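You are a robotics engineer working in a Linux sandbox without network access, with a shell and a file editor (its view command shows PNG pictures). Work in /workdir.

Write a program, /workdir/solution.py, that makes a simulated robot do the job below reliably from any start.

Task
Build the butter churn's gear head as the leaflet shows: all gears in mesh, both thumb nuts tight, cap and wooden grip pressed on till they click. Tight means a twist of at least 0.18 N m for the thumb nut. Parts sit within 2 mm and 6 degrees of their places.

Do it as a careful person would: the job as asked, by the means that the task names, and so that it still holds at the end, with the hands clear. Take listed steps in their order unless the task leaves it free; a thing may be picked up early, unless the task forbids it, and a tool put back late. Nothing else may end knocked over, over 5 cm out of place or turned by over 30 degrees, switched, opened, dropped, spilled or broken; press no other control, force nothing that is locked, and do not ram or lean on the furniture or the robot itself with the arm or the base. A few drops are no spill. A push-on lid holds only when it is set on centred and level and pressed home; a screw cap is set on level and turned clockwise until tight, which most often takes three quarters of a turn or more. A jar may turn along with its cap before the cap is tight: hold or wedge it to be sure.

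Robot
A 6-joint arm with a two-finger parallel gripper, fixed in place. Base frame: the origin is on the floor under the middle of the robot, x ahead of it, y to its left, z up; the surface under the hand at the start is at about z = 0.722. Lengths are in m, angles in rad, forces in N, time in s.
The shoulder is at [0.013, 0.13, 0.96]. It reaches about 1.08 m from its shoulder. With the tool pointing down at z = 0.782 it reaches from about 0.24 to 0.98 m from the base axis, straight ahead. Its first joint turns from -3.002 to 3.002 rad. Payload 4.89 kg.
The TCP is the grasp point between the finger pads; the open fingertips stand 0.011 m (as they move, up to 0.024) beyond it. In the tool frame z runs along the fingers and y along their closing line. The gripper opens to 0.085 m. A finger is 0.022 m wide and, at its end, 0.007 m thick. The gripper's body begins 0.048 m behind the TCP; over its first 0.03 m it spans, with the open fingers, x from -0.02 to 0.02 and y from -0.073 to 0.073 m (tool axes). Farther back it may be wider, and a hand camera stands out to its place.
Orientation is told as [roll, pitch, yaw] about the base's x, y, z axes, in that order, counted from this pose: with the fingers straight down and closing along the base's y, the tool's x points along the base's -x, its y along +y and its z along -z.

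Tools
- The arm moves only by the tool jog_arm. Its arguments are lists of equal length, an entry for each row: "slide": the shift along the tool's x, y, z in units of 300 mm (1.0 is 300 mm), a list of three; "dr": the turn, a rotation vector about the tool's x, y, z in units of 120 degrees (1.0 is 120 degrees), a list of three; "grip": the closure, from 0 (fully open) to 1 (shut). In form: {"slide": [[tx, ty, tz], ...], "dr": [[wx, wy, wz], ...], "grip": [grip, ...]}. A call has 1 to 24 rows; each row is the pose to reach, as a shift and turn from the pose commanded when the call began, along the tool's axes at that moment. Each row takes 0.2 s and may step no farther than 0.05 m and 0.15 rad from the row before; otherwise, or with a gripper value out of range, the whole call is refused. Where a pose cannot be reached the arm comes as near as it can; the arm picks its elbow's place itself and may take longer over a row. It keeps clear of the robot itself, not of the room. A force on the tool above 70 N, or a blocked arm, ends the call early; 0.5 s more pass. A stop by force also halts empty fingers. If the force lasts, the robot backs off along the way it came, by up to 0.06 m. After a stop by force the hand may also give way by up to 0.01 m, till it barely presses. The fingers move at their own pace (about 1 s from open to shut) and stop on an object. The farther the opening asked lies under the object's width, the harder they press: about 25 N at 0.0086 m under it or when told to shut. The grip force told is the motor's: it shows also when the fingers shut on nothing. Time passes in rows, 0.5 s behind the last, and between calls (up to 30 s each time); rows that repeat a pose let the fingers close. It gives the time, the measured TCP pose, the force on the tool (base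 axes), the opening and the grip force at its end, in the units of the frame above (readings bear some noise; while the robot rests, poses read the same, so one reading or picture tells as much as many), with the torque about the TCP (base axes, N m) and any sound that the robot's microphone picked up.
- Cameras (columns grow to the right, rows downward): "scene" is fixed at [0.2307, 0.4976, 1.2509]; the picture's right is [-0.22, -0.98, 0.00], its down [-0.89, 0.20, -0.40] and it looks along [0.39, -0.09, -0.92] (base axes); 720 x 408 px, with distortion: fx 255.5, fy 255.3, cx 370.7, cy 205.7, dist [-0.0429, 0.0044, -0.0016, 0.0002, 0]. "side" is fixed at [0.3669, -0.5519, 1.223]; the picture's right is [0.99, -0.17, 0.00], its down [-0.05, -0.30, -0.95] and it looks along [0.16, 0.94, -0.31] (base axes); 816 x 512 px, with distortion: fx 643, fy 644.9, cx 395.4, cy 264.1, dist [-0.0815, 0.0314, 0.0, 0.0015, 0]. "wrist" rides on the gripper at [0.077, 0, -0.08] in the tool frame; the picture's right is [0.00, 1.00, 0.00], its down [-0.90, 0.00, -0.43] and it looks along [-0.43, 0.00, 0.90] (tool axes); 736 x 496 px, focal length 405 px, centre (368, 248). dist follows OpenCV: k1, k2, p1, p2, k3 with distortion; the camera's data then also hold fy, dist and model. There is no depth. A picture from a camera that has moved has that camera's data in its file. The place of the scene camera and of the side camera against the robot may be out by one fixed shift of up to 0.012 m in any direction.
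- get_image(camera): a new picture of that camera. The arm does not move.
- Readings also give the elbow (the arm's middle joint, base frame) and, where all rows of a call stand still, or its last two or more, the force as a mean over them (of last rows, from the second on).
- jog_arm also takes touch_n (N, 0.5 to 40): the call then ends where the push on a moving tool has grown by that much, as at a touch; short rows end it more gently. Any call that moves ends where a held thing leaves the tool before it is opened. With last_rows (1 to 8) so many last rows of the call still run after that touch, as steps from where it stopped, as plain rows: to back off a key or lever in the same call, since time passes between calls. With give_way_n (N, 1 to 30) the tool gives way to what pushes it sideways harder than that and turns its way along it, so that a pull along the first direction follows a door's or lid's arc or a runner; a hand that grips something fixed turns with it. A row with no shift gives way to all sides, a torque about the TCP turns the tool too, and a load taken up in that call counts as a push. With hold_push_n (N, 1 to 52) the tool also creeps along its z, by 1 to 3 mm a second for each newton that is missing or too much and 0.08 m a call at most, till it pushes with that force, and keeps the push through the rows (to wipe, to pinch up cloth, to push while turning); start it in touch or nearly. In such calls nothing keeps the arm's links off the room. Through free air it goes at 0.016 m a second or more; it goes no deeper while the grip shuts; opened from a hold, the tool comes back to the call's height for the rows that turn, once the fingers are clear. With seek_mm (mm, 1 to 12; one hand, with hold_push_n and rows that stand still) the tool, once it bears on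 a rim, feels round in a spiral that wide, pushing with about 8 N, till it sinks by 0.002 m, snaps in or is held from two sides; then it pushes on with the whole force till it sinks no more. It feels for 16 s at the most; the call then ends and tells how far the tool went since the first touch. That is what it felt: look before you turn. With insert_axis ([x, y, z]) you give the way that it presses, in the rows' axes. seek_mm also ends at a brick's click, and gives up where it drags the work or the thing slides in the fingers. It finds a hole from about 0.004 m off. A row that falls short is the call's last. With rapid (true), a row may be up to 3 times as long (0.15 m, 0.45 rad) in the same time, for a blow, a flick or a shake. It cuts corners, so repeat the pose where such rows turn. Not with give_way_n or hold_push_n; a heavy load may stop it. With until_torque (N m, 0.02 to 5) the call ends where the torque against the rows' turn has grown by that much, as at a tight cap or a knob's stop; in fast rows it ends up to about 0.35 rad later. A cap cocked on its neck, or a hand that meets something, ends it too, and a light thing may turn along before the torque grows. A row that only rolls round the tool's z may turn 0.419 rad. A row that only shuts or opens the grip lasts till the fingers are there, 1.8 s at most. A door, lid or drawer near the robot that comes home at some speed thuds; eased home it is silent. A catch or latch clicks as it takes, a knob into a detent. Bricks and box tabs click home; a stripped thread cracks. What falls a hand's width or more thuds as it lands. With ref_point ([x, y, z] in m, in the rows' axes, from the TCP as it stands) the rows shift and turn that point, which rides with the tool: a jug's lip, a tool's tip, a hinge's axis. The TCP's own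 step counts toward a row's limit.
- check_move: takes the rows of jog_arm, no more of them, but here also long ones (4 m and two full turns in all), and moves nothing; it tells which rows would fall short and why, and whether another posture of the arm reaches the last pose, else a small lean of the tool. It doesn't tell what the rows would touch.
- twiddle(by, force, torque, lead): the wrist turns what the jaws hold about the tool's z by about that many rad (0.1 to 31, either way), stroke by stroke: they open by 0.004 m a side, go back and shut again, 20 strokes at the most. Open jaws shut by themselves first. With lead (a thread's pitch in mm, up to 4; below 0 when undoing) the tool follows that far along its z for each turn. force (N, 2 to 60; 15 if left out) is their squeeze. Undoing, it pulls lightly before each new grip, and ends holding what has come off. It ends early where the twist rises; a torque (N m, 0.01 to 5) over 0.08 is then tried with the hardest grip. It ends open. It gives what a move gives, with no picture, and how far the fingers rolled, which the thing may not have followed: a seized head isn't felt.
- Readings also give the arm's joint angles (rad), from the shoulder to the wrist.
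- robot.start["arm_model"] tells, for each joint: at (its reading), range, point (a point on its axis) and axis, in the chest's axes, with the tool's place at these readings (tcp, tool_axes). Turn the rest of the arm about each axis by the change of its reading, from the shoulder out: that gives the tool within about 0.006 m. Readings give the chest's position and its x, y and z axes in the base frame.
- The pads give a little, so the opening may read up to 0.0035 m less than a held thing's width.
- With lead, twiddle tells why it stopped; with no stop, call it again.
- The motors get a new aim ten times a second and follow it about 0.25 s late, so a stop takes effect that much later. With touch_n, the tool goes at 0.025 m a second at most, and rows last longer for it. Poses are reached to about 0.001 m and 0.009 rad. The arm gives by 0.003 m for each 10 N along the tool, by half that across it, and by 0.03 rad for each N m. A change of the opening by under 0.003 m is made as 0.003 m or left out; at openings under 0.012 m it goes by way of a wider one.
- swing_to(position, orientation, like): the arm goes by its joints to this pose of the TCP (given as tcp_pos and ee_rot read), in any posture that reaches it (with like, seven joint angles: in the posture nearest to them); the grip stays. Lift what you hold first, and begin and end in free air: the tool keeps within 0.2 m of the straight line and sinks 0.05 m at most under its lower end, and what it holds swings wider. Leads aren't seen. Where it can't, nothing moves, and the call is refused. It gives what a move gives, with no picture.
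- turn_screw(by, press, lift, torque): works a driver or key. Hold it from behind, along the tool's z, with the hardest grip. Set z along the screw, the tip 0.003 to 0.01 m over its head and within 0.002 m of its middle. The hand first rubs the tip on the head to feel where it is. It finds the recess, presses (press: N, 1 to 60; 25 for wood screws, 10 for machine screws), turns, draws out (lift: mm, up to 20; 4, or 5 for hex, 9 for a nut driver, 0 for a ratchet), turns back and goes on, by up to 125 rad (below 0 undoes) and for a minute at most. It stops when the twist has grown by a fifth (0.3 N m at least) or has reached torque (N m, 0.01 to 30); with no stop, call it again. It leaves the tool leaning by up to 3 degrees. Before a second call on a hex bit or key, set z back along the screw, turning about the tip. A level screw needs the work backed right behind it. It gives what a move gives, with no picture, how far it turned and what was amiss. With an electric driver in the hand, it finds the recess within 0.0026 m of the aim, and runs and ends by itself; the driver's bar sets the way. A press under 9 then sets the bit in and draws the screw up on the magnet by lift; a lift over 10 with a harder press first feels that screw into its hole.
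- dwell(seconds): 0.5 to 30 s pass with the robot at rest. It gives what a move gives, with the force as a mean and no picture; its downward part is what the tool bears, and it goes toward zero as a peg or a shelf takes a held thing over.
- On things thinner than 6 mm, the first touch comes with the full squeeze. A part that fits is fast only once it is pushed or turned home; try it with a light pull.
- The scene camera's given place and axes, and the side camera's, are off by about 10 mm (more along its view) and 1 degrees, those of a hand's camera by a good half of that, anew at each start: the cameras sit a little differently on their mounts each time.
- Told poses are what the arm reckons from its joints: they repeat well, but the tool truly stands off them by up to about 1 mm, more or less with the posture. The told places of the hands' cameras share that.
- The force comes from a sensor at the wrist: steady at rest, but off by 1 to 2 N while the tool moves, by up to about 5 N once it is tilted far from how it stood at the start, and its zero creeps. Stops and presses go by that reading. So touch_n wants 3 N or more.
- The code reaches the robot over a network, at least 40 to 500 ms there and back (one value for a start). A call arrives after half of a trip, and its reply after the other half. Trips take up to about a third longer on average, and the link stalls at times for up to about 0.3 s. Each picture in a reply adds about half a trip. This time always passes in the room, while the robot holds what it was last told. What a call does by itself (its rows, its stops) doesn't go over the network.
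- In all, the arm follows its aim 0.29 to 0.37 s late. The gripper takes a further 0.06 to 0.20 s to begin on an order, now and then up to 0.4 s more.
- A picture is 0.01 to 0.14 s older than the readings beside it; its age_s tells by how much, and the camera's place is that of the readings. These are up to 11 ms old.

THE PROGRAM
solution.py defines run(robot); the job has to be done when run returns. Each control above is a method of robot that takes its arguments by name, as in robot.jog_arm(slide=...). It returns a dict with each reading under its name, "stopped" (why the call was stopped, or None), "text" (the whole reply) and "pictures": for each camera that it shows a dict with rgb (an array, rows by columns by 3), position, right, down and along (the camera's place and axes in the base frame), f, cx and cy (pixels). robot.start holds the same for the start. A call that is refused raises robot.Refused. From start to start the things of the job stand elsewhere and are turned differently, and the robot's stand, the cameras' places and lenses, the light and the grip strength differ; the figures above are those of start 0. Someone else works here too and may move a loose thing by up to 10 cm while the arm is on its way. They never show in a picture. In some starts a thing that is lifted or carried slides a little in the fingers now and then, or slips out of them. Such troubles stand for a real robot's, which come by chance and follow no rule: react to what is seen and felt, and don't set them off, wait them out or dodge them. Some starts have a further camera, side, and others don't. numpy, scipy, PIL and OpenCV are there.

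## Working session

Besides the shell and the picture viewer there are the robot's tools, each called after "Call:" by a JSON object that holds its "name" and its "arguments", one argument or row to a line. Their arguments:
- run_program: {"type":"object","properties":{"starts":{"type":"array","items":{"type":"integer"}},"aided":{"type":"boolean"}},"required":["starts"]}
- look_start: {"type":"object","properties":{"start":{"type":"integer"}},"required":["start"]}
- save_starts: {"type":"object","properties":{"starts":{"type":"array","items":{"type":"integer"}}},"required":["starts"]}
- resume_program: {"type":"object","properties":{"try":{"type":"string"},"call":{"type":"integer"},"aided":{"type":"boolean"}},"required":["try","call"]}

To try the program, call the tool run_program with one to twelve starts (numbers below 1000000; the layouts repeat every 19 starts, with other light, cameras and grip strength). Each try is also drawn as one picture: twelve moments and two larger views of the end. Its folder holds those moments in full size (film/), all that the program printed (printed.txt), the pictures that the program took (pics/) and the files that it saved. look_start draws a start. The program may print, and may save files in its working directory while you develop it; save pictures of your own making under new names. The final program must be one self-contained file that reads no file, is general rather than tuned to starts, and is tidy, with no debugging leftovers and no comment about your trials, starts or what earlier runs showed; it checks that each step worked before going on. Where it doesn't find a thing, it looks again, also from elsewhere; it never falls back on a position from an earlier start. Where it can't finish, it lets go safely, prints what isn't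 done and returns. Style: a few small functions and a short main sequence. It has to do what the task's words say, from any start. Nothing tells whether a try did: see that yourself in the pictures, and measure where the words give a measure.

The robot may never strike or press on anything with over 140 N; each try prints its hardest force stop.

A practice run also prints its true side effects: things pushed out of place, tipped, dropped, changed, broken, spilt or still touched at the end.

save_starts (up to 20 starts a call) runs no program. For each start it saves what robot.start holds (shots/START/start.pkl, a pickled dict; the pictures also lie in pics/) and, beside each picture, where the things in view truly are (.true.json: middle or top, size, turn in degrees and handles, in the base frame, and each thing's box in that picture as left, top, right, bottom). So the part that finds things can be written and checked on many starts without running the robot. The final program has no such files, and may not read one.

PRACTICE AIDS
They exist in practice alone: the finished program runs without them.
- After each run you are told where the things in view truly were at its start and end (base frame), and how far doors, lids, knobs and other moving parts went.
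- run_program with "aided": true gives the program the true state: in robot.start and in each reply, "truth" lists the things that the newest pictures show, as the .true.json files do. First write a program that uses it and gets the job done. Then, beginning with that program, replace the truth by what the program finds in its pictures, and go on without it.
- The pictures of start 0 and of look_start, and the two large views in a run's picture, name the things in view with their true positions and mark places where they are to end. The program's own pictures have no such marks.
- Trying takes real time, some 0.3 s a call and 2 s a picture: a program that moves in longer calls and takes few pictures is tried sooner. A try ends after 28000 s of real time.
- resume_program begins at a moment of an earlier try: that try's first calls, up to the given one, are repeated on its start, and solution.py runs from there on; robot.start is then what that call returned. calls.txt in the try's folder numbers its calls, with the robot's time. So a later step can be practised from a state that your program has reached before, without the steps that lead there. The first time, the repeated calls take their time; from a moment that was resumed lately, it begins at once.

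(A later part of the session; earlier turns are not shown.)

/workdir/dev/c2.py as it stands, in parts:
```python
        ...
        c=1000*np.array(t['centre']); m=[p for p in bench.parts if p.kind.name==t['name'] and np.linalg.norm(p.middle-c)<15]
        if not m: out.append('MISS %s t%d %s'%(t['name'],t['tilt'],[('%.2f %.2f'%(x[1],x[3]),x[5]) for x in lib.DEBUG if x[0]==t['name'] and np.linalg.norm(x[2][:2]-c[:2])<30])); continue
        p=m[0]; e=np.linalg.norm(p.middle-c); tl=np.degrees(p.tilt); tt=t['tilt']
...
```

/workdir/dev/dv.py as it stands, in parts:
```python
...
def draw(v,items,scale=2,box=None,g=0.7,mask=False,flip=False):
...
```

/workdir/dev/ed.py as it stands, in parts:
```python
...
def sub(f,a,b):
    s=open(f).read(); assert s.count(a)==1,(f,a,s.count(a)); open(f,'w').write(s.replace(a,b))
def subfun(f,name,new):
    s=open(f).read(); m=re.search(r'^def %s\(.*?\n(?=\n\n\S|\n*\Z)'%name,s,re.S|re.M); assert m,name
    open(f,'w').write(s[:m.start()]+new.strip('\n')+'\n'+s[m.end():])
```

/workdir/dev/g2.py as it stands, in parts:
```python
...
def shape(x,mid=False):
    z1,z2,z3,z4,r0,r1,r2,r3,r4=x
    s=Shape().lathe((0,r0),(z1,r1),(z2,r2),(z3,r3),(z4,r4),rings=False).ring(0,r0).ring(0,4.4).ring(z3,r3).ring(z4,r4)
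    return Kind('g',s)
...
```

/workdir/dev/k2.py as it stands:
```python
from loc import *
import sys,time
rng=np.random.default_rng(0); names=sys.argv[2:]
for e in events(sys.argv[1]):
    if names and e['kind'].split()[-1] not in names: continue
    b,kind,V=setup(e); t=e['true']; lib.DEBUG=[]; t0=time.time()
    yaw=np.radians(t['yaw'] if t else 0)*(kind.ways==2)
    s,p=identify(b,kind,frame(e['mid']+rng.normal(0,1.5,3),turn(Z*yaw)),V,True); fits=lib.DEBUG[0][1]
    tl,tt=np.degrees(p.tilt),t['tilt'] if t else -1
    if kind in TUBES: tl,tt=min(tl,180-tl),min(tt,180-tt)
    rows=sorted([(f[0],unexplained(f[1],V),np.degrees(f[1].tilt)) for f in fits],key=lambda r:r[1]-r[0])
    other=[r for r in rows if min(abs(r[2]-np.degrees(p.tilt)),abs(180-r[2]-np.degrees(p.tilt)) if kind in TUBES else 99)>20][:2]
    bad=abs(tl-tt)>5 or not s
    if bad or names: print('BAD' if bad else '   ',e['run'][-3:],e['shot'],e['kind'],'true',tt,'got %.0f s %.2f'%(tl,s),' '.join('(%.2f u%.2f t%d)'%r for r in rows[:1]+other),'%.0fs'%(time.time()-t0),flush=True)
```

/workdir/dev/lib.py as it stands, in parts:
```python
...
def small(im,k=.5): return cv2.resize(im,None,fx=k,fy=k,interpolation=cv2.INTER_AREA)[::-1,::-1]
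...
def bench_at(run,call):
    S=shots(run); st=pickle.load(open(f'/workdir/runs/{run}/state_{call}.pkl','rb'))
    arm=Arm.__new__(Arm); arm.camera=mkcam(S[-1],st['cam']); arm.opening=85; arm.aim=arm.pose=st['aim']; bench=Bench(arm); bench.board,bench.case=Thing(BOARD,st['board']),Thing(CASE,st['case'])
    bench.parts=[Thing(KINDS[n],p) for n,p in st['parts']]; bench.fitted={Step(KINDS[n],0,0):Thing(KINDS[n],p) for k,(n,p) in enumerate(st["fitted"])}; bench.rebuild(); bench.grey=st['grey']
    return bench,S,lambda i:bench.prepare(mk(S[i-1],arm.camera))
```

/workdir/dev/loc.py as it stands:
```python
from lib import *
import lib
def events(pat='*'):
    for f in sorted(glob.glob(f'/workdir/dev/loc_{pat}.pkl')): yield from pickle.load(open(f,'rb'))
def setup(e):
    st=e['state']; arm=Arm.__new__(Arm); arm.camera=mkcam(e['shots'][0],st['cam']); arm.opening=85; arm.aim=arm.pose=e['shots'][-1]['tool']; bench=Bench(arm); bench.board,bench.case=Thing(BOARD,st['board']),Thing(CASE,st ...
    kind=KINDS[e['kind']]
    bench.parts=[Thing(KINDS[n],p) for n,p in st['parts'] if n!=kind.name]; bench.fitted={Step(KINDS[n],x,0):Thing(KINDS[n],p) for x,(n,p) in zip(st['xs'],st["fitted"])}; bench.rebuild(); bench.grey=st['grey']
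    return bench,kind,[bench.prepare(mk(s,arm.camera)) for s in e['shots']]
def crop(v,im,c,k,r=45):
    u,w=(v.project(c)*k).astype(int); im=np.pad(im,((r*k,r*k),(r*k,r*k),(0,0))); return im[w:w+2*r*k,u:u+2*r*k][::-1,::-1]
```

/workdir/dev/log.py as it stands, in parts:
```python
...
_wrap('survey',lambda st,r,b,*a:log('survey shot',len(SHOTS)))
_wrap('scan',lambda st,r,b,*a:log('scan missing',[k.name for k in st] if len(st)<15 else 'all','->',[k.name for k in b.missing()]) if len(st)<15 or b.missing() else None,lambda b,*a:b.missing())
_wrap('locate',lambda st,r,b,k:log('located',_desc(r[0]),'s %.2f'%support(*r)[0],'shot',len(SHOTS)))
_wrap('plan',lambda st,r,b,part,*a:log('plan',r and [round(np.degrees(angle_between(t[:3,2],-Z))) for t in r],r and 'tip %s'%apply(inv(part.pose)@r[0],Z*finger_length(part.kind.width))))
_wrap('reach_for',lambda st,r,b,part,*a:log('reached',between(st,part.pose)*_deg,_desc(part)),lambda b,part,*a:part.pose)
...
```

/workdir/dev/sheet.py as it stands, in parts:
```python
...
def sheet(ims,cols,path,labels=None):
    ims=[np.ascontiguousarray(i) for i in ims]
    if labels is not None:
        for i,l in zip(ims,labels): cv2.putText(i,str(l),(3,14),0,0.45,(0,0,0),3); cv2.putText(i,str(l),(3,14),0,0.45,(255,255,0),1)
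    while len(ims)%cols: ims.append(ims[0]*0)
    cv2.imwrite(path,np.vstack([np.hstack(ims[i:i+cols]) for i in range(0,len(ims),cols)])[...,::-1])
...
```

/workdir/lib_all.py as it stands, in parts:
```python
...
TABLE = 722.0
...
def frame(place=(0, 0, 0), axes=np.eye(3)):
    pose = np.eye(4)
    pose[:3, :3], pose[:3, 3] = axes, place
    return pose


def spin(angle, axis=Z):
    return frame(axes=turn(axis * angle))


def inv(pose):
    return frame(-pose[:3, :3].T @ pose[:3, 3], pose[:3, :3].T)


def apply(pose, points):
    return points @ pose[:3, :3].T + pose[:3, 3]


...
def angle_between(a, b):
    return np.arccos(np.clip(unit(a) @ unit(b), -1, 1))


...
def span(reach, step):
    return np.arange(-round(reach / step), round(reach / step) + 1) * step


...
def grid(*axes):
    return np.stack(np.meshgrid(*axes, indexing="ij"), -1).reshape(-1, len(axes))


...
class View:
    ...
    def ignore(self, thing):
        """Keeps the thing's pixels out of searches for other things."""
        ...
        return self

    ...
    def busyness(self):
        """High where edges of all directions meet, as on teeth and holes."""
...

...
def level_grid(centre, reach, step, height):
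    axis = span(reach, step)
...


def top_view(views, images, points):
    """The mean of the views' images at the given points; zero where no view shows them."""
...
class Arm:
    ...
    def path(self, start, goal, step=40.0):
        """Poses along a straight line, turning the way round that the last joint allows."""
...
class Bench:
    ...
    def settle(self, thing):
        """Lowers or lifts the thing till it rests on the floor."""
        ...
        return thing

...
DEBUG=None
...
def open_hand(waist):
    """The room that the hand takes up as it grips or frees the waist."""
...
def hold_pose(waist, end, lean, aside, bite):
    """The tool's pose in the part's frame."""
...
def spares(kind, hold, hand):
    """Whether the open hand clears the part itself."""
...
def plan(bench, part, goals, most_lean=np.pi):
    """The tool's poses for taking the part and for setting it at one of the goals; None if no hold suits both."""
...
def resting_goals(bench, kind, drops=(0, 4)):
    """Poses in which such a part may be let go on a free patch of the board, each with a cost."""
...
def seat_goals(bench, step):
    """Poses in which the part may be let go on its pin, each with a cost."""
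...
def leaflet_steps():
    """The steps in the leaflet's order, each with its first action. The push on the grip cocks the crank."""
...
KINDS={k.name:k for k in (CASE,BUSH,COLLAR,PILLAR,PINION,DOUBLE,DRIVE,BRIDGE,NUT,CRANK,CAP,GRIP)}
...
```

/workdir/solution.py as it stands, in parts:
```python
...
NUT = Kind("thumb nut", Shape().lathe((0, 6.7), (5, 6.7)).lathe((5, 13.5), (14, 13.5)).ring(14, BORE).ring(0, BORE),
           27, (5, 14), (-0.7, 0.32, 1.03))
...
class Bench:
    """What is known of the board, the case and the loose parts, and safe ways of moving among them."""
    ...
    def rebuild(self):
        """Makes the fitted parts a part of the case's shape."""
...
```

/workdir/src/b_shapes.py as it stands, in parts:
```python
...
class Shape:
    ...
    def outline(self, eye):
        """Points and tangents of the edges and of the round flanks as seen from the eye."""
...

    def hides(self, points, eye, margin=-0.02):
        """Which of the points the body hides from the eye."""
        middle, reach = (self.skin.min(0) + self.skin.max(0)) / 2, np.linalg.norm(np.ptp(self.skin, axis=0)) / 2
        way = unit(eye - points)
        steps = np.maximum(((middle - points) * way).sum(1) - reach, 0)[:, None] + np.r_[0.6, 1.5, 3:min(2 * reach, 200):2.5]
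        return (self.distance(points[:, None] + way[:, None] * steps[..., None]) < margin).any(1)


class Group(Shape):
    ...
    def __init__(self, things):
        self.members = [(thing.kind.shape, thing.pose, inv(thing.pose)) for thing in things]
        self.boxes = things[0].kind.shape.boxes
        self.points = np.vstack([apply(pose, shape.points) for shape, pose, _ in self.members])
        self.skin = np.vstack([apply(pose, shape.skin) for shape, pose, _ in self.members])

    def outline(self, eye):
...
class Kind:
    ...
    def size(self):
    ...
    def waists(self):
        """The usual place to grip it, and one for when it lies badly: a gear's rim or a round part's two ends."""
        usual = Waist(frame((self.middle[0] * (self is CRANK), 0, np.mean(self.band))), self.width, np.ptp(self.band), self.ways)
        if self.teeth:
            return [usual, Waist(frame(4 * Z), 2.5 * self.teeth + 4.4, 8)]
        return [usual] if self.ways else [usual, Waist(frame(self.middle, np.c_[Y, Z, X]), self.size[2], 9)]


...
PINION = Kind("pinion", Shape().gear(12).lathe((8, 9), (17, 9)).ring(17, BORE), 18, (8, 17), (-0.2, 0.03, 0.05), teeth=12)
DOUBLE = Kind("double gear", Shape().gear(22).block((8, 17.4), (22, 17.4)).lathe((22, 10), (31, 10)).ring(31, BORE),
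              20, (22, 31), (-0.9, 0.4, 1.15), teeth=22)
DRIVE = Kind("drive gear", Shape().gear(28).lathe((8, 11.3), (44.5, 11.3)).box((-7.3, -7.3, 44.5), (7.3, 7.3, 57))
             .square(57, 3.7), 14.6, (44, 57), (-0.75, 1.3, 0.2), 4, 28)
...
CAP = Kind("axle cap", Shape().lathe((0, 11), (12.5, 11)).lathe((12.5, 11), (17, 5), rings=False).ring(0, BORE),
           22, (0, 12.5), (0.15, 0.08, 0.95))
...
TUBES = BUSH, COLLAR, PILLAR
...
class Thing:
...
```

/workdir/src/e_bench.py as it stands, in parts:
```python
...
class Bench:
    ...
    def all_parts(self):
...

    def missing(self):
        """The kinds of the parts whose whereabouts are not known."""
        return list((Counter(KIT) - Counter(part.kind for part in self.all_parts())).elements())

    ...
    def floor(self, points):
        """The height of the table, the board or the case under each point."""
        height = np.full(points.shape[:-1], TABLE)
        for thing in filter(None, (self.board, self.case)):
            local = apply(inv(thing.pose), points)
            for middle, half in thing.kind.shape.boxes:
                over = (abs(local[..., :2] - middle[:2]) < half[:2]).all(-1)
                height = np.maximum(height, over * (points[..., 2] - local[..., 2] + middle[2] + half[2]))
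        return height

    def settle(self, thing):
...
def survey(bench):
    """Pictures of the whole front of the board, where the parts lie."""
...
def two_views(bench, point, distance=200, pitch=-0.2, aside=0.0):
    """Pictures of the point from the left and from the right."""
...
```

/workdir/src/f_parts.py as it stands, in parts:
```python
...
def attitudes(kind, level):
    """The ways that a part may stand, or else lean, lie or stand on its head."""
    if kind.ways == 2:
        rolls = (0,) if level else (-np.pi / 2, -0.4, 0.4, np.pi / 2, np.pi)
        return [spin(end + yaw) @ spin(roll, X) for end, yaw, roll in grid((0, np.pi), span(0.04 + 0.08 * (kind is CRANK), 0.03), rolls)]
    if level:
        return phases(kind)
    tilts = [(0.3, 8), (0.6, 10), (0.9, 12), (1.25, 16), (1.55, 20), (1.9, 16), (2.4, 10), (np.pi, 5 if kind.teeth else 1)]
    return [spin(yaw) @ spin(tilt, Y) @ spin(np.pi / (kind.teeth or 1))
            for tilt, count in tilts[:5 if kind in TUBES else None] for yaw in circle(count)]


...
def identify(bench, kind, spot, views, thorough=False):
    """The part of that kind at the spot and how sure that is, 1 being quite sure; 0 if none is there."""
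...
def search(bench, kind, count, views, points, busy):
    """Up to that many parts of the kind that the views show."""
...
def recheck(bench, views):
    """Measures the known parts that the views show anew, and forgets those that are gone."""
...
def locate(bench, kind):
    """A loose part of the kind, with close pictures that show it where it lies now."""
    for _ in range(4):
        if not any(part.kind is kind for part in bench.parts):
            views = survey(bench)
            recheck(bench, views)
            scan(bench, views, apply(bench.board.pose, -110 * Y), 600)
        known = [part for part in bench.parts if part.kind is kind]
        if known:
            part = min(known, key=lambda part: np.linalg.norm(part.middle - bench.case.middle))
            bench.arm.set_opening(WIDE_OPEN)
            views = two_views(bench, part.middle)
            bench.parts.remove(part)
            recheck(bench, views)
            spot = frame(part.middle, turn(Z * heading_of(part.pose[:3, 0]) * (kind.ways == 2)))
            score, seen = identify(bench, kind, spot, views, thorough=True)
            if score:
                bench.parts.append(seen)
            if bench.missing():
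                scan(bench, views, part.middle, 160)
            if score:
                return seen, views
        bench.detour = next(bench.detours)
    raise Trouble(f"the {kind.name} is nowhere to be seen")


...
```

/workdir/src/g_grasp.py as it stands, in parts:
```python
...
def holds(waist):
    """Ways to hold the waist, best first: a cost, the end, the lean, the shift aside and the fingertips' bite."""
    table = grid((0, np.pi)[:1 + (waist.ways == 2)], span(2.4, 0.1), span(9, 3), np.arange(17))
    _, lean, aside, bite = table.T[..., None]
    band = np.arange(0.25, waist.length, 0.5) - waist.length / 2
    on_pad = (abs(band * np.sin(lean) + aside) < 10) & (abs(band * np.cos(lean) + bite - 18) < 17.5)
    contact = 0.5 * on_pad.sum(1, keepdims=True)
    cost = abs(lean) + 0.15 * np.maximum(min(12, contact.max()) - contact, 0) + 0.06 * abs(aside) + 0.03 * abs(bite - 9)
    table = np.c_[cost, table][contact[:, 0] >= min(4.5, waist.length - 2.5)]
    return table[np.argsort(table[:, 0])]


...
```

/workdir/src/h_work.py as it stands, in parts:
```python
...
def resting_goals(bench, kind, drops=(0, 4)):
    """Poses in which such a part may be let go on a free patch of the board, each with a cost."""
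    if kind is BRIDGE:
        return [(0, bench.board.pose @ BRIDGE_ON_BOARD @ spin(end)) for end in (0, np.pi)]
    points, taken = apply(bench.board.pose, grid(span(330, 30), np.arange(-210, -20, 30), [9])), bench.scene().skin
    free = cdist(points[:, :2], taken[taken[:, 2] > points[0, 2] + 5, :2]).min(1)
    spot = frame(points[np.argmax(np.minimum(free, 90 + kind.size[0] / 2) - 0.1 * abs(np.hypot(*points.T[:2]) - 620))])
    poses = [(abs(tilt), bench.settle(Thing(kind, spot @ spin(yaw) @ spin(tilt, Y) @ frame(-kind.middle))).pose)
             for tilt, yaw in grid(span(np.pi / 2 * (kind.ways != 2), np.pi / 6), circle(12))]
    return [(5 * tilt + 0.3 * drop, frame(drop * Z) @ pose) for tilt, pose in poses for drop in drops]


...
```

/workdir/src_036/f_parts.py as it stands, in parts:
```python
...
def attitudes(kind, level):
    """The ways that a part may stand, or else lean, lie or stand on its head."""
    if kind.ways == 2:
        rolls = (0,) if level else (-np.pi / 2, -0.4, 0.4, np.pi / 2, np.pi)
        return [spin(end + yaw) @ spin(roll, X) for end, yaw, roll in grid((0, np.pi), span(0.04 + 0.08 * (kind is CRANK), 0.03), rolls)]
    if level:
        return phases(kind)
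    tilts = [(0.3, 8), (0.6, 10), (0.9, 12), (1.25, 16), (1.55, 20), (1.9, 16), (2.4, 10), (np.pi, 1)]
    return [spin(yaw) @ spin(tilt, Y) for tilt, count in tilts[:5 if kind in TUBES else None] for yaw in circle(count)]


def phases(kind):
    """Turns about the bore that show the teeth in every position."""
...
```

```bash
cd /workdir && cat > /tmp/e3.py <<'E'
import sys; sys.path.insert(0,'dev')
from ed import *
f='src/h_work.py'
sub(f,'''    poses = [(abs(tilt), bench.settle(Thing(kind, spot @ spin(yaw) @ spin(tilt, Y) @ frame(-kind.middle))).pose)
             for tilt, yaw in grid(span(np.pi / 2 * (kind.ways != 2), np.pi / 6), circle(12))]
''','''    steady = 0.75 * np.arctan2(kind.size[0], kind.size[2])    # from this tilt it still falls back upright
    tilts = [0] if kind.ways == 2 else [*span(steady, steady / 2), -np.pi / 2, np.pi / 2, np.pi]
    poses = [(abs(tilt), bench.settle(Thing(kind, spot @ spin(yaw) @ spin(tilt, Y) @ frame(-kind.middle))).pose)
             for tilt, yaw in grid(tilts, circle(12))]
''')
f='src/f_parts.py'
sub(f,'''(2.4, 10), (np.pi, 5 if kind.teeth else 1)]
    return [spin(yaw) @ spin(tilt, Y) @ spin(np.pi / (kind.teeth or 1))
            for tilt, count in tilts[:5 if kind in TUBES else None] for yaw in circle(count)]''',
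'''(2.4, 10), (np.pi, 1)]
    if kind.teeth:    # these never stand on their rims
        tilts = [(0.15, 8), (0.3, 14), (0.45, 18), (0.6, 22), (0.8, 24), (2.1, 32), (2.3, 32), (2.8, 14), (np.pi, 5)]
    return [spin(yaw) @ spin(tilt, Y) @ spin(np.pi * phase / (kind.teeth or 1)) for tilt, count in tilts[:5 if kind in TUBES else None]
            for yaw in circle(count) for phase in range(1 + (kind.teeth > 0))]''')
E
python3 /tmp/e3.py && cat > dev/k5.py <<'E'
from loc import *
import sys,time
rng=np.random.default_rng(0)
for e in events(sys.argv[1]):
    if e['tilt']<10 or not KINDS[e['kind']].teeth: continue
    b,kind,V=setup(e); t=e['true']; out=[]; t0=time.time()
    for k in range(4):
        lib.DEBUG=[]; s,p=identify(b,kind,frame(e['mid']+rng.normal(0,2.5,3)),V,True); out.append('%.0f(%.2f)'%(np.degrees(p.tilt),s))
    print(e['run'][-3:],e['shot'],t['tilt'],*out,'%.1fs'%((time.time()-t0)/4),flush=True)
E
./py dev/k5.py '036*' > /tmp/a.txt 2>&1 & ./py dev/k5.py '035*' > /tmp/b.txt 2>&1; wait; cat /tmp/a.txt /tmp/b.txt
```

```text
134 41 133 132(0.89) 127(0.96) 129(1.01) 129(1.01) 3.5s
134 68 133 132(1.03) 132(1.02) 132(1.03) 132(1.03) 3.8s
134 74 133 129(1.01) 133(1.01) 133(1.00) 133(1.01) 3.8s
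134 96 133 132(0.96) 132(0.95) 132(0.99) 132(0.99) 3.5s
134 118 133 133(1.03) 133(1.02) 128(1.02) 133(1.03) 3.7s
135 38 19 18(1.40) 18(1.40) 18(1.40) 18(1.40) 3.6s
135 45 17 17(1.47) 17(1.48) 17(1.47) 17(1.47) 3.7s
138 49 180 179(1.62) 179(1.62) 179(1.62) 179(1.62) 3.5s
138 55 180 179(1.58) 179(1.59) 179(1.59) 179(1.58) 3.6s
138 61 180 179(1.57) 179(1.56) 179(1.57) 179(1.57) 3.3s
138 67 180 179(1.60) 179(1.62) 179(1.60) 179(1.62) 3.2s
129 38 20 20(1.35) 20(1.36) 20(1.36) 20(1.35) 3.5s
131 63 16 15(1.37) 16(1.38) 15(1.38) 16(1.38) 3.8s
174 31 22 22(1.38) 22(1.38) 22(1.38) 22(1.38) 3.7s
174 38 30 30(1.34) 30(1.33) 30(1.32) 29(1.36) 3.6s
```

```bash
cd /workdir && cat > /tmp/e4.py <<'E'
import sys; sys.path.insert(0,'dev')
from ed import *
f='src/b_shapes.py'
sub(f,'''    def hides(self, points, eye, margin=-0.02):''','''    def tops(self, points):
        """Yields the height of each upper face that could bear a part, and which points lie within its outline."""
        for middle, half in self.boxes:
            yield middle[2] + half[2], (abs(points[..., :2] - middle[:2]) < half[:2]).all(-1)
        for x, _, _, z, r in self.cones:
            if r > 6:
                yield z, np.hypot(points[..., 0] - x, points[..., 1]) < r

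    def hides(self, points, eye, margin=-0.02):''')
sub(f,"        self.boxes = things[0].kind.shape.boxes\n","        self.boxes, self.cones = things[0].kind.shape.boxes, []\n")
f='src/e_bench.py'
sub(f,'''        """The height of the table, the board or the case under each point."""
        height = np.full(points.shape[:-1], TABLE)
        for thing in filter(None, (self.board, self.case)):
            local = apply(inv(thing.pose), points)
            for middle, half in thing.kind.shape.boxes:
                over = (abs(local[..., :2] - middle[:2]) < half[:2]).all(-1)
                height = np.maximum(height, over * (points[..., 2] - local[..., 2] + middle[2] + half[2]))
        return height
''','''        """The height of the table, the board or the case at each point, or of a fitted part under it."""
        height, fitted = np.full(points.shape[:-1], TABLE), self.all_parts()[len(self.parts):]
        for thing in self.board, self.case, *fitted:
            local = apply(inv(thing.pose), points)
            for top, over in thing.kind.shape.tops(local):
                over &= (local[..., 2] > top - 6) | (thing not in fitted)
                height = np.maximum(height, over * (points[..., 2] - local[..., 2] + top))
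        return height
''')
f='src/f_parts.py'
subfun(f,'scan','''
def scan(bench, views, centre, reach, on_top=False):
    """Adds the missing parts that the views show within reach of the centre, beside the known ones or on top of them."""
    points = level_grid(centre, reach, 2, TABLE + 200 * on_top)
    points[..., 2] = np.maximum(TABLE + 20, bench.floor(points) + 9)
    on_table = (abs(apply(inv(bench.board.pose), points)[..., :2] + (0, 150)) < (545, 295)).all(2)
    busy = top_view(views, [view.busyness() for view in views], points) * on_table
    for kind, count in Counter(bench.missing()).items():
        for view, thing in product(views, bench.parts if on_top else bench.all_parts()):
            view.ignore(thing)
        bench.parts += search(bench, kind, count, views, points, busy)
''')
sub(f,'''        if not any(part.kind is kind for part in bench.parts):
            views = survey(bench)
            recheck(bench, views)
            scan(bench, views, apply(bench.board.pose, -110 * Y), 600)
        known = [part for part in bench.parts if part.kind is kind]
        if known:
            part = min(known, key=lambda part: np.linalg.norm(part.middle - bench.case.middle))
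''','''        if not bench.loose(kind):
            views = survey(bench)
            recheck(bench, views)
            scan(bench, views, apply(bench.board.pose, -110 * Y), 600)
        if not bench.loose(kind):
            scan(bench, two_views(bench, bench.case.middle, 280), bench.case.middle, 140, on_top=True)
        if bench.loose(kind):
            part = min(bench.loose(kind), key=lambda part: np.linalg.norm(part.middle - bench.case.middle))
''')
f='src/e_bench.py'
sub(f,'''    def missing(self):''','''    def loose(self, kind):
        return [part for part in self.parts if part.kind is kind]

    def missing(self):''')
E
python3 /tmp/e4.py; tail -32 runs/036_start141/log.txt | cut -c1-170; tail -16 runs/036_start133/log.txt | cut -c1-170
```

```text
2900.4    STOP call 1073 stopped in row 4: it sank and bears again, or is held from two sides; the commanded pose is now the   p [517.9 517.7 854.8] F [-1.1 -0.2 -0.6] w 
2902.1    STOP call 1074 stopped in row 4: the force on the tool changed by as much as was asked; the commanded pose now lies  p [518.  517.9 854.8] F [-0.9  0.6 -1.1] w 
2917.9    STOP call 1075 stopped in row 4: it sank and bears again, or is held from two sides; the commanded pose is now the   p [508.4 522.6 849.7] F [-0.5 -0.3  0.2] w 
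2919.9    STOP call 1076 stopped in row 5: the force on the tool changed by as much as was asked; the commanded pose now lies  p [509.8 521.9 850.4] F [-1.  -0.4  1.5] w 
2919.9 let go F [-1.  -0.4  1.5] p [509.8 521.9 850.4]
2936.9  case [ 0.34  0.34 -0.68 -0.04 -0.11 -0.01] s 0.43 ERR [ 0.1 -0.2 -0.5] truetilt 0 yaw -122
2936.9 inspect NONE s 0.08 shot 319
2936.9 remedy fit call 1083
2986.2 survey shot 331
2986.2 scan missing ['axle cap'] -> ['axle cap']
3041.9 survey shot 343
3041.9 scan missing ['axle cap'] -> ['axle cap']
3097.8 survey shot 355
3097.8 scan missing ['axle cap'] -> ['axle cap']
3159.8 survey shot 367
3159.8 scan missing ['axle cap'] -> ['axle cap']
3159.8 TROUBLE in locate the axle cap is nowhere to be seen call 1186 shot 367
3185.9 REFIND case [0. 0. 0. 0. 0. 0.] s [0.52 0.52 0.52] ERR [ 0.1 -0.2 -0.5] truetilt 0 yaw -122 shot 369
3214.1  case [ 0.08 -0.61 -0.28 -0.14  0.11 -0.07] s 0.52 ERR [-0.4 -0.1 -0.8] truetilt 0 yaw -122
3214.1 inspect NONE s 0.08 shot 371
3214.1 remedy fit call 1197
3265.3 survey shot 383
3265.3 scan missing ['axle cap'] -> ['axle cap']
3321.2 survey shot 395
3321.2 scan missing ['axle cap'] -> ['axle cap']
3376.6 survey shot 407
3376.6 scan missing ['axle cap'] -> ['axle cap']
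3432.5 survey shot 419
3432.5 scan missing ['axle cap'] -> ['axle cap']
3432.5 TROUBLE in locate the axle cap is nowhere to be seen call 1298 shot 419
3432.5 GIVING UP
3432.5 end real 4478 cpu 674
2906.0 TROUBLE in locate the axle cap is nowhere to be seen call 1200 shot 364
2931.8 REFIND case [0. 0. 0. 0. 0. 0.] s [0.45 0.47 0.45] ERR [1.  0.3 1. ] truetilt 1 yaw -149 shot 366
2955.8  case [ 0.1  -0.04 -0.22  0.01  0.1  -0.01] s 0.47 ERR [0.8 0.2 0.8] truetilt 1 yaw -149
2955.8 inspect NONE s 0.09 shot 368
2955.8 remedy fit call 1211
3000.9 survey shot 380
3000.9 scan missing ['axle cap'] -> ['axle cap']
3049.9 survey shot 392
3049.9 scan missing ['axle cap'] -> ['axle cap']
3104.3 survey shot 404
3104.3 scan missing ['axle cap'] -> ['axle cap']
3159.5 survey shot 416
3159.5 scan missing ['axle cap'] -> ['axle cap']
3159.5 TROUBLE in locate the axle cap is nowhere to be seen call 1323 shot 416
3159.5 GIVING UP
3159.5 end real 3803 cpu 774
```

```bash
cd /workdir && cat > dev/k6.py <<'E'
from loc import *
import time,re
ims=[]
for run,pairs in (('036_start133',[(365,366),(367,368)]),('036_start141',[(368,369),(370,371),(318,319)])):
    call=max(int(re.search(r'state_(\d+)',f)[1]) for f in glob.glob(f'/workdir/runs/{run}/state_*'))
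    b,S,view=bench_at(run,call)
    for pair in pairs:
        b.parts=[]; V=[view(i) for i in pair]; lib.DEBUG=[]; t0=time.time()
        scan(b,V,b.case.middle,140,on_top=True)
        T=[t for t in S[pair[1]-1]['truth'] if t['name']=='axle cap']
        print(run,pair,[(t['centre'],t['tilt']) for t in T],[(p.middle,round(np.degrees(p.tilt))) for p in b.parts],[(x[2].round(),round(x[3],2),x[5]) for x in lib.DEBUG[:3]],len(lib.DEBUG),'%.0fs'%(time.time()-t0))
        if b.parts:
            p=b.parts[0]; g=plan(b,p,seat_goals(b,leaflet_steps()[-1][0]),1.15) or plan(b,p,resting_goals(b,CAP)); print('   plan',g and [round(np.degrees(angle_between(t[:3,2],-Z))) for t in g])
    ims+=[small(draw(v,b.parts),1) for v in V]
sheet(ims,2,'/workdir/pics/t.png',list('abcd'))
E
./py dev/k6.py
```

```text
036_start133 (365, 366) [([0.658, 0.432, 0.832], 90)] [(array([655.07, 436.32, 833.37]), 93)] [(array([675., 453., 814.]), np.float64(0.4), np.True_), (array([509., 349., 809.]), np.float64(0.5), np.True_), (array([645., 429., 830.]), np.float64(0.62), np.True_)] 23 14s
   plan [60, 36]
036_start133 (367, 368) [([0.658, 0.432, 0.832], 90)] [(array([654.77, 436.68, 833.38]), 91)] [(array([675., 453., 814.]), np.float64(0.38), np.True_), (array([645., 429., 830.]), np.float64(0.66), np.True_)] 2 1s
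   plan [57, 36]
036_start141 (368, 369) [([0.505, 0.526, 0.781], 166)] [(array([448.76, 376.33, 809.8 ]), 21)] [(array([446., 378., 812.]), np.float64(0.6), np.True_), (array([556., 554., 813.]), np.float64(0.0), np.True_), (array([458., 376., 799.]), np.float64(0.0), np.True_)] 23 15s
   plan [19, 6]
036_start141 (370, 371) [([0.505, 0.526, 0.781], 166)] [(array([557.29, 552.9 , 808.92]), 11)] [(array([508., 532., 779.]), np.float64(0.49), np.True_), (array([556., 554., 813.]), np.float64(0.57), np.True_), (array([610., 600., 742.]), np.float64(0.24), np.True_)] 7 4s
   plan [11, 0]
036_start141 (318, 319) [([0.505, 0.526, 0.781], 166)] [(array([505.23, 525.64, 780.83]), 167)] [(array([506., 530., 779.]), np.float64(0.81), np.True_)] 1 1s
   plan [58, 42]
```

View /workdir/pics/t.png

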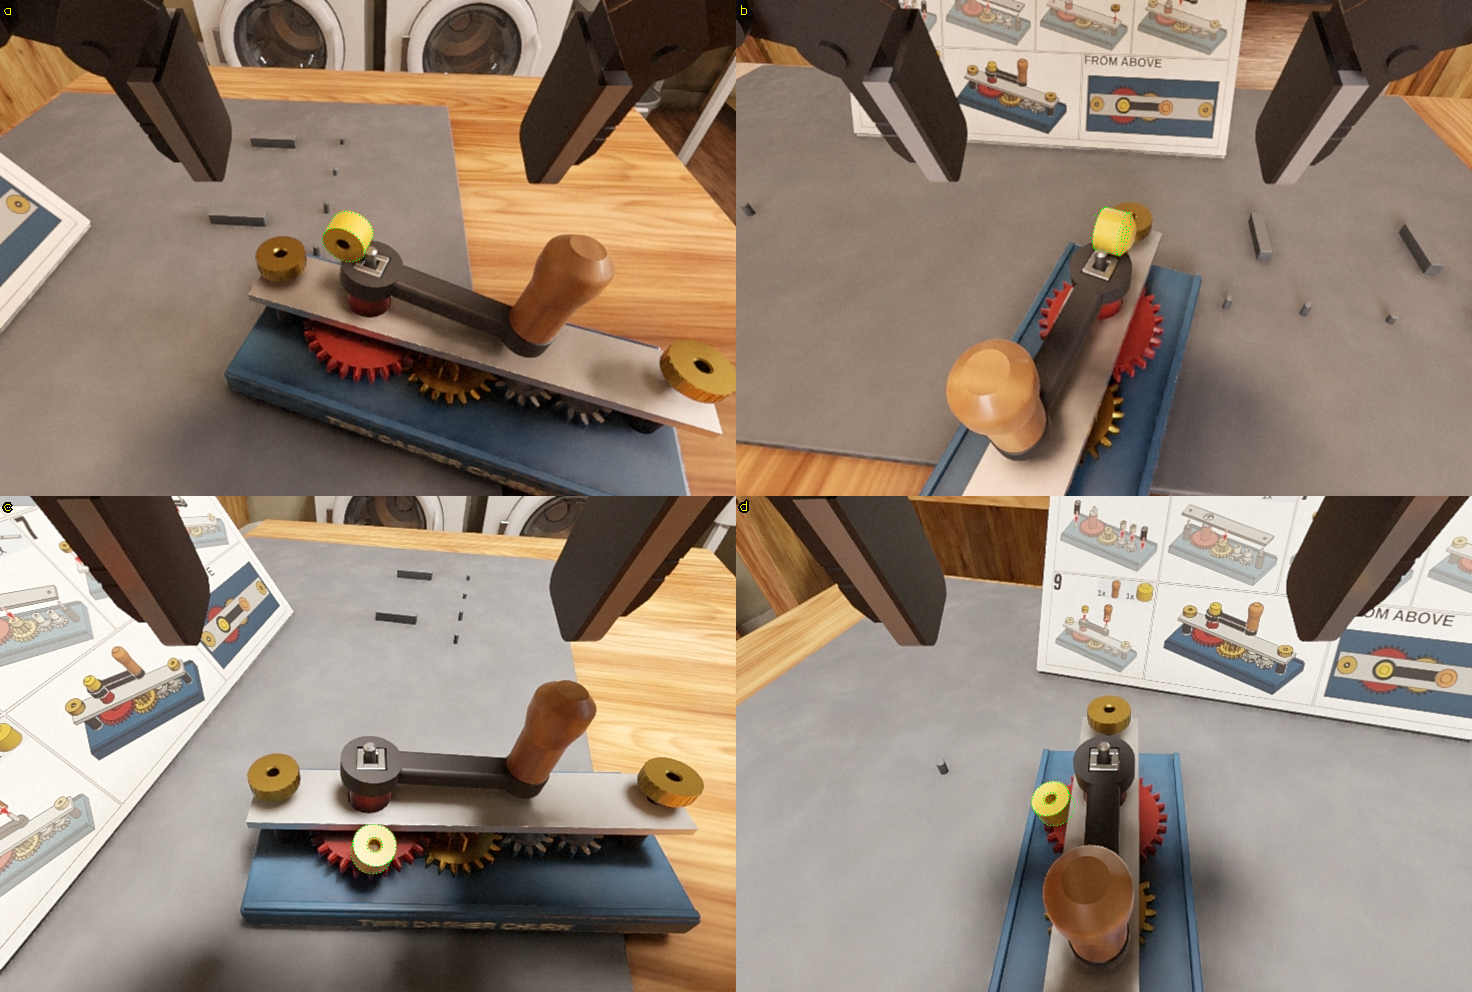

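```bash
cd /workdir && (timeout 570 ./py dev/k4.py '036_start1[34][0148]' > /tmp/a.txt 2>&1 ) & cd /workdir; timeout 570 ./py dev/k4.py '035_start12[06]' up > /tmp/b.txt 2>&1; wait; cat /tmp/a.txt; cat /tmp/b.txt | cut -c1-70
```

```text
134 41 pinion 129 direct None | 3s way 0 None | 5s way 1 None 5s
134 68 pinion 132 direct None | 3s way 0 None | 5s way 1 None 5s
134 74 pinion 133 direct None | 3s way 0 None | 4s way 1 None 4s
134 96 pinion 132 direct None | 3s way 0 None | 5s way 1 None 5s
134 118 pinion 133 direct None | 3s way 0 None | 4s way 1 None 4s
138 49 pinion 179 direct None | 1s way 0 None | 2s way 1 None 2s
138 55 pinion 179 direct None | 1s way 0 None | 2s way 1 None 2s
138 61 pinion 179 direct None | 1s way 0 None | 2s way 1 None 2s
138 67 pinion 179 direct None | 1s way 0 None | 2s way 1 None 2s
140 151 pillar 90 direct [39, 53] 6s
140 229 thumb nut 179 direct None | 20s way 0 [59, 30] rests at 90; set_down (30, 90) 21s
141 199 thumb nut 14 direct [14, 0] 1s
141 218 thumb nut 90 direct [44, 46] 1s
141 265 wooden grip 86 direct [34, 46] 2s
141 274 wooden grip 86 direct [40, 41] 1s
141 314 axle cap 141 direct None | 8s way 0 [39, 13] rests at 90; set_down (13, 90) 9s
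120 39 pinion 0 direct [0, 0] 0s
120 46 pinion 0 direct [0, 0] 0s
120 53 double gear 0 direct [0, 0] 0s
120 60 drive gear 0 direct [0, 0] 0s
120 67 pillar 0 direct [0, 0] 0s
120 74 pillar 0 direct [0, 0] 0s
120 81 collar 0 direct [0, 0] 1s
120 88 collar 0 direct [0, 0] 1s
120 95 bridge 0 direct [0, 0] 0s
120 103 thumb nut 0 direct [0, 0] 0s
120 113 thumb nut 0 direct [0, 0] 0s
120 125 crank 0 direct [0, 0] 1s
120 146 axle cap 0 direct [0, 0] 3s
126 32 wide bush 0 direct [0, 1] 8s
126 39 pinion 0 direct [0, 1] 0s
126 46 pinion 0 direct [0, 1] 0s
126 53 double gear 0 direct [6, 5] 0s
126 60 drive gear 0 direct [0, 1] 0s
126 68 pillar 0 direct [0, 1] 0s
126 82 collar 0 direct [0, 1] 2s
126 89 collar 0 direct [17, 18] 32s
126 96 bridge 0 direct [11, 12] 0s
126 110 thumb nut 1 direct [1, 1] 0s
126 120 thumb nut 0 direct [23, 24] 19s
126 134 crank 0 direct [0, 1] 1s
126 155 axle cap 0 direct [0, 1] 4s
```

```bash
cd /workdir && sed -i "s/'%.2f %.2f'%(x\[1\],x\[3\])/'%.2f'%x[3]/" dev/c2.py && ./ev
```

```text
Still running in the background as job /tmp/bash_jobs.1000/c03e374abe9c (pid 3216).
```

```bash
cd /workdir; cat /tmp/bash_jobs.1000/c03e374abe9c/rc /tmp/bash_jobs.1000/c03e374abe9c/stdout 2>&1; cat /tmp/a.txt /tmp/b.txt; ps aux | grep c2.py | head
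```

```text
0
start19 71s 15   
start20 99s 15 thumb nut e1.0 t39/45 s0.84  
start21 65s 15   
start22 51s 15   
start24 106s 15 collar e0.6 t85/90 s0.63; thumb nut e1.3 t9/14 s0.76 FALSE [('pinion', (0.41))]
start25 90s 15 axle cap e4.8 t1/0 s0.89  
start26 135s 15   
start27 125s 15  FALSE [('collar', (0.49))]
start38 77s 15   
start23 64s 15   
start28 50s 15 collar e3.0 t1/0 s0.71  
start31 75s 15 pillar e0.8 t84/90 s0.62  
start32 86s 15   
start33 87s 15   
start34 78s 15 pillar e1.3 t81/90 s0.78  
start35 112s 15   
start36 67s 15  FALSE [('collar', (0.47))]
start37 56s 15 pinion e2.6 t0/0 s0.46; thumb nut e2.8 t89/90 s0.57 FALSE [('collar', (0.55))]
start50 63s 15   
start29 87s 15   
start30 55s 15 collar e3.0 t88/90 s0.63  
start19 71s 15   
start20 99s 15 thumb nut e1.0 t39/45 s0.84  
start21 65s 15   
start22 51s 15   
start24 106s 15 collar e0.6 t85/90 s0.63; thumb nut e1.3 t9/14 s0.76 FALSE [('pinion', (0.41))]
start25 90s 15 axle cap e4.8 t1/0 s0.89  
start26 135s 15   
start27 125s 15  FALSE [('collar', (0.49))]
start38 77s 15   
start23 64s 15   
start28 50s 15 collar e3.0 t1/0 s0.71  
start31 75s 15 pillar e0.8 t84/90 s0.62  
start32 86s 15   
start33 87s 15   
start34 78s 15 pillar e1.3 t81/90 s0.78  
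start35 112s 15   
start36 67s 15  FALSE [('collar', (0.47))]
start37 56s 15 pinion e2.6 t0/0 s0.46; thumb nut e2.8 t89/90 s0.57 FALSE [('collar', (0.55))]
start50 63s 15   
start29 87s 15   
start30 55s 15 collar e3.0 t88/90 s0.63  
agent     3246  0.0  0.0   4320  2664 ?        S    06:27   0:00 grep c2.py
```

```bash
cd /workdir && sed -i 's/Waist(frame(4 \* Z), 2.5 \* self.teeth + 4.4, 8)/Waist(frame(4 * Z), self.size[0], 8)/' src/b_shapes.py && cat > dev/k7.py <<'E'
from loc import *
for k in (PINION,DOUBLE,DRIVE):
    w=k.waists[1]; print(k.name,k.size,w.width,[(lean,spares(k,hold_pose(w,0,lean,0,9),open_hand(w))) for lean in (0,1,1.6,2,2.4)])
E
./py dev/k7.py; timeout 570 ./py dev/k4.py '036_start134' > /tmp/a.txt 2>&1 & cd /workdir; timeout 570 ./py dev/k4.py '036_start138' > /tmp/b.txt 2>&1; wait; cat /tmp/a.txt /tmp/b.txt
```

```text
pinion [35.2  35.01 17.  ] 35.199999999999996 [(0, np.True_), (1, np.True_), (1.6, np.True_), (2, np.True_), (2.4, np.True_)]
double gear [60.14 60.17 31.  ] 60.13815632178512 [(0, np.True_), (1, np.True_), (1.6, np.True_), (2, np.True_), (2.4, np.True_)]
drive gear [75.2 75.2 57. ] 75.2 [(0, np.False_), (1, np.True_), (1.6, np.True_), (2, np.True_), (2.4, np.True_)]
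134 41 pinion 129 direct None | 3s way 0 None | 10s way 1 [57, 26] rests at 48; set_down (26, 48) 10s
134 68 pinion 132 direct None | 3s way 0 None | 9s way 1 [54, 32] rests at 48; set_down (32, 48) 9s
134 74 pinion 133 direct None | 3s way 0 None | 8s way 1 [54, 32] rests at 48; set_down (32, 48) 8s
134 96 pinion 132 direct None | 3s way 0 None | 7s way 1 [58, 26] rests at 48; set_down (26, 48) 7s
134 118 pinion 133 direct None | 3s way 0 None | 8s way 1 [54, 32] rests at 48; set_down (32, 48) 8s
138 49 pinion 179 direct None | 1s way 0 None | 18s way 1 [43, 48] rests at 90; set_down (48, 90) 18s
138 55 pinion 179 direct None | 1s way 0 None | 10s way 1 [49, 42] rests at 90; set_down (42, 90) 10s
138 61 pinion 179 direct None | 1s way 0 None | 13s way 1 [49, 42] rests at 90; set_down (42, 90) 14s
138 67 pinion 179 direct None | 1s way 0 None | 16s way 1 [44, 48] rests at 90; set_down (48, 90) 16s
```

```bash
cd /workdir && sed -i 's/span(2.4, 0.1), span(9, 3)/span(3.1, 0.1), span(9, 3)/' src/g_grasp.py && cat >> dev/x_drops.py <<'E'
_ns=Bench.note_seated
Bench.note_seated=lambda self,step: self.rebuild() if step.kind is NUT else _ns(self,step)
E
sed -i "s/lambda st,r,b,\*a:log('scan missing'/lambda st,r,b,*a,**k:log('scan missing',k or ''/; s/,lambda b,\*a:b.missing())/,lambda b,*a,**k:b.missing())/" dev/log.py
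sed -i "s/log('plan',r and/log('plan way',part.way,r and/" dev/log.py
grep -n "scan" dev/log.py | cut -c1-250; cat dev/mock.py | head -40; ./build dev/hooks.py dev/log.py dev/x_drops.py && python3 -m pyflakes solution.py 2>&1 | head; python3 -c "import solution"; rm -f runs/036_start*/shots.pkl runs/035*/shots.pkl; df -h /workdir | tail -1
```

```text
34:_wrap('scan',lambda st,r,b,*a,**k:log('scan missing',k or '',[k.name for k in st] if len(st)<15 else 'all','->',[k.name for k in b.missing()]) if len(st)<15 or b.missing() else None,lambda b,*a,**k:b.missing())
"""stand-in arm: follows orders, returns queued stored pictures"""
import lib,os,time
from lib import *
os.chdir('/tmp'); 
if os.path.exists('log.txt'): os.remove('log.txt')
exec(open('/workdir/dev/log.py').read(),lib.__dict__)
from lib import *
def steps():
    return list(dict(leaflet_steps()))
def setup(run,call,queue,width=20):
    bench,S,view=bench_at(run,call); st=steps(); bench.fitted=dict(zip(st,bench.fitted.values())); arm=bench.arm; arm.closure=0; arm.latched=False
    arm.reply=dict(ft_force=[0,0,0],stopped=None); lib.STATE['n']=0; q=list(queue)
    def follow(path,**o): arm.aim=arm.pose=path[-1]; arm.opening=max(width,WIDE_OPEN*(1-arm.closure)); return True
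    def look(): s=S[q.pop(0)-1]; lib.STATE['truth']=s['truth']; return mk(s,arm.camera)
    arm.follow,arm.look=follow,look
    return bench,st,q
def show(): print(open('log.txt').read()); os.remove('log.txt')
python3.13: No module named pyflakes
/dev/vda        252G  4.2G   78G   6% /
```

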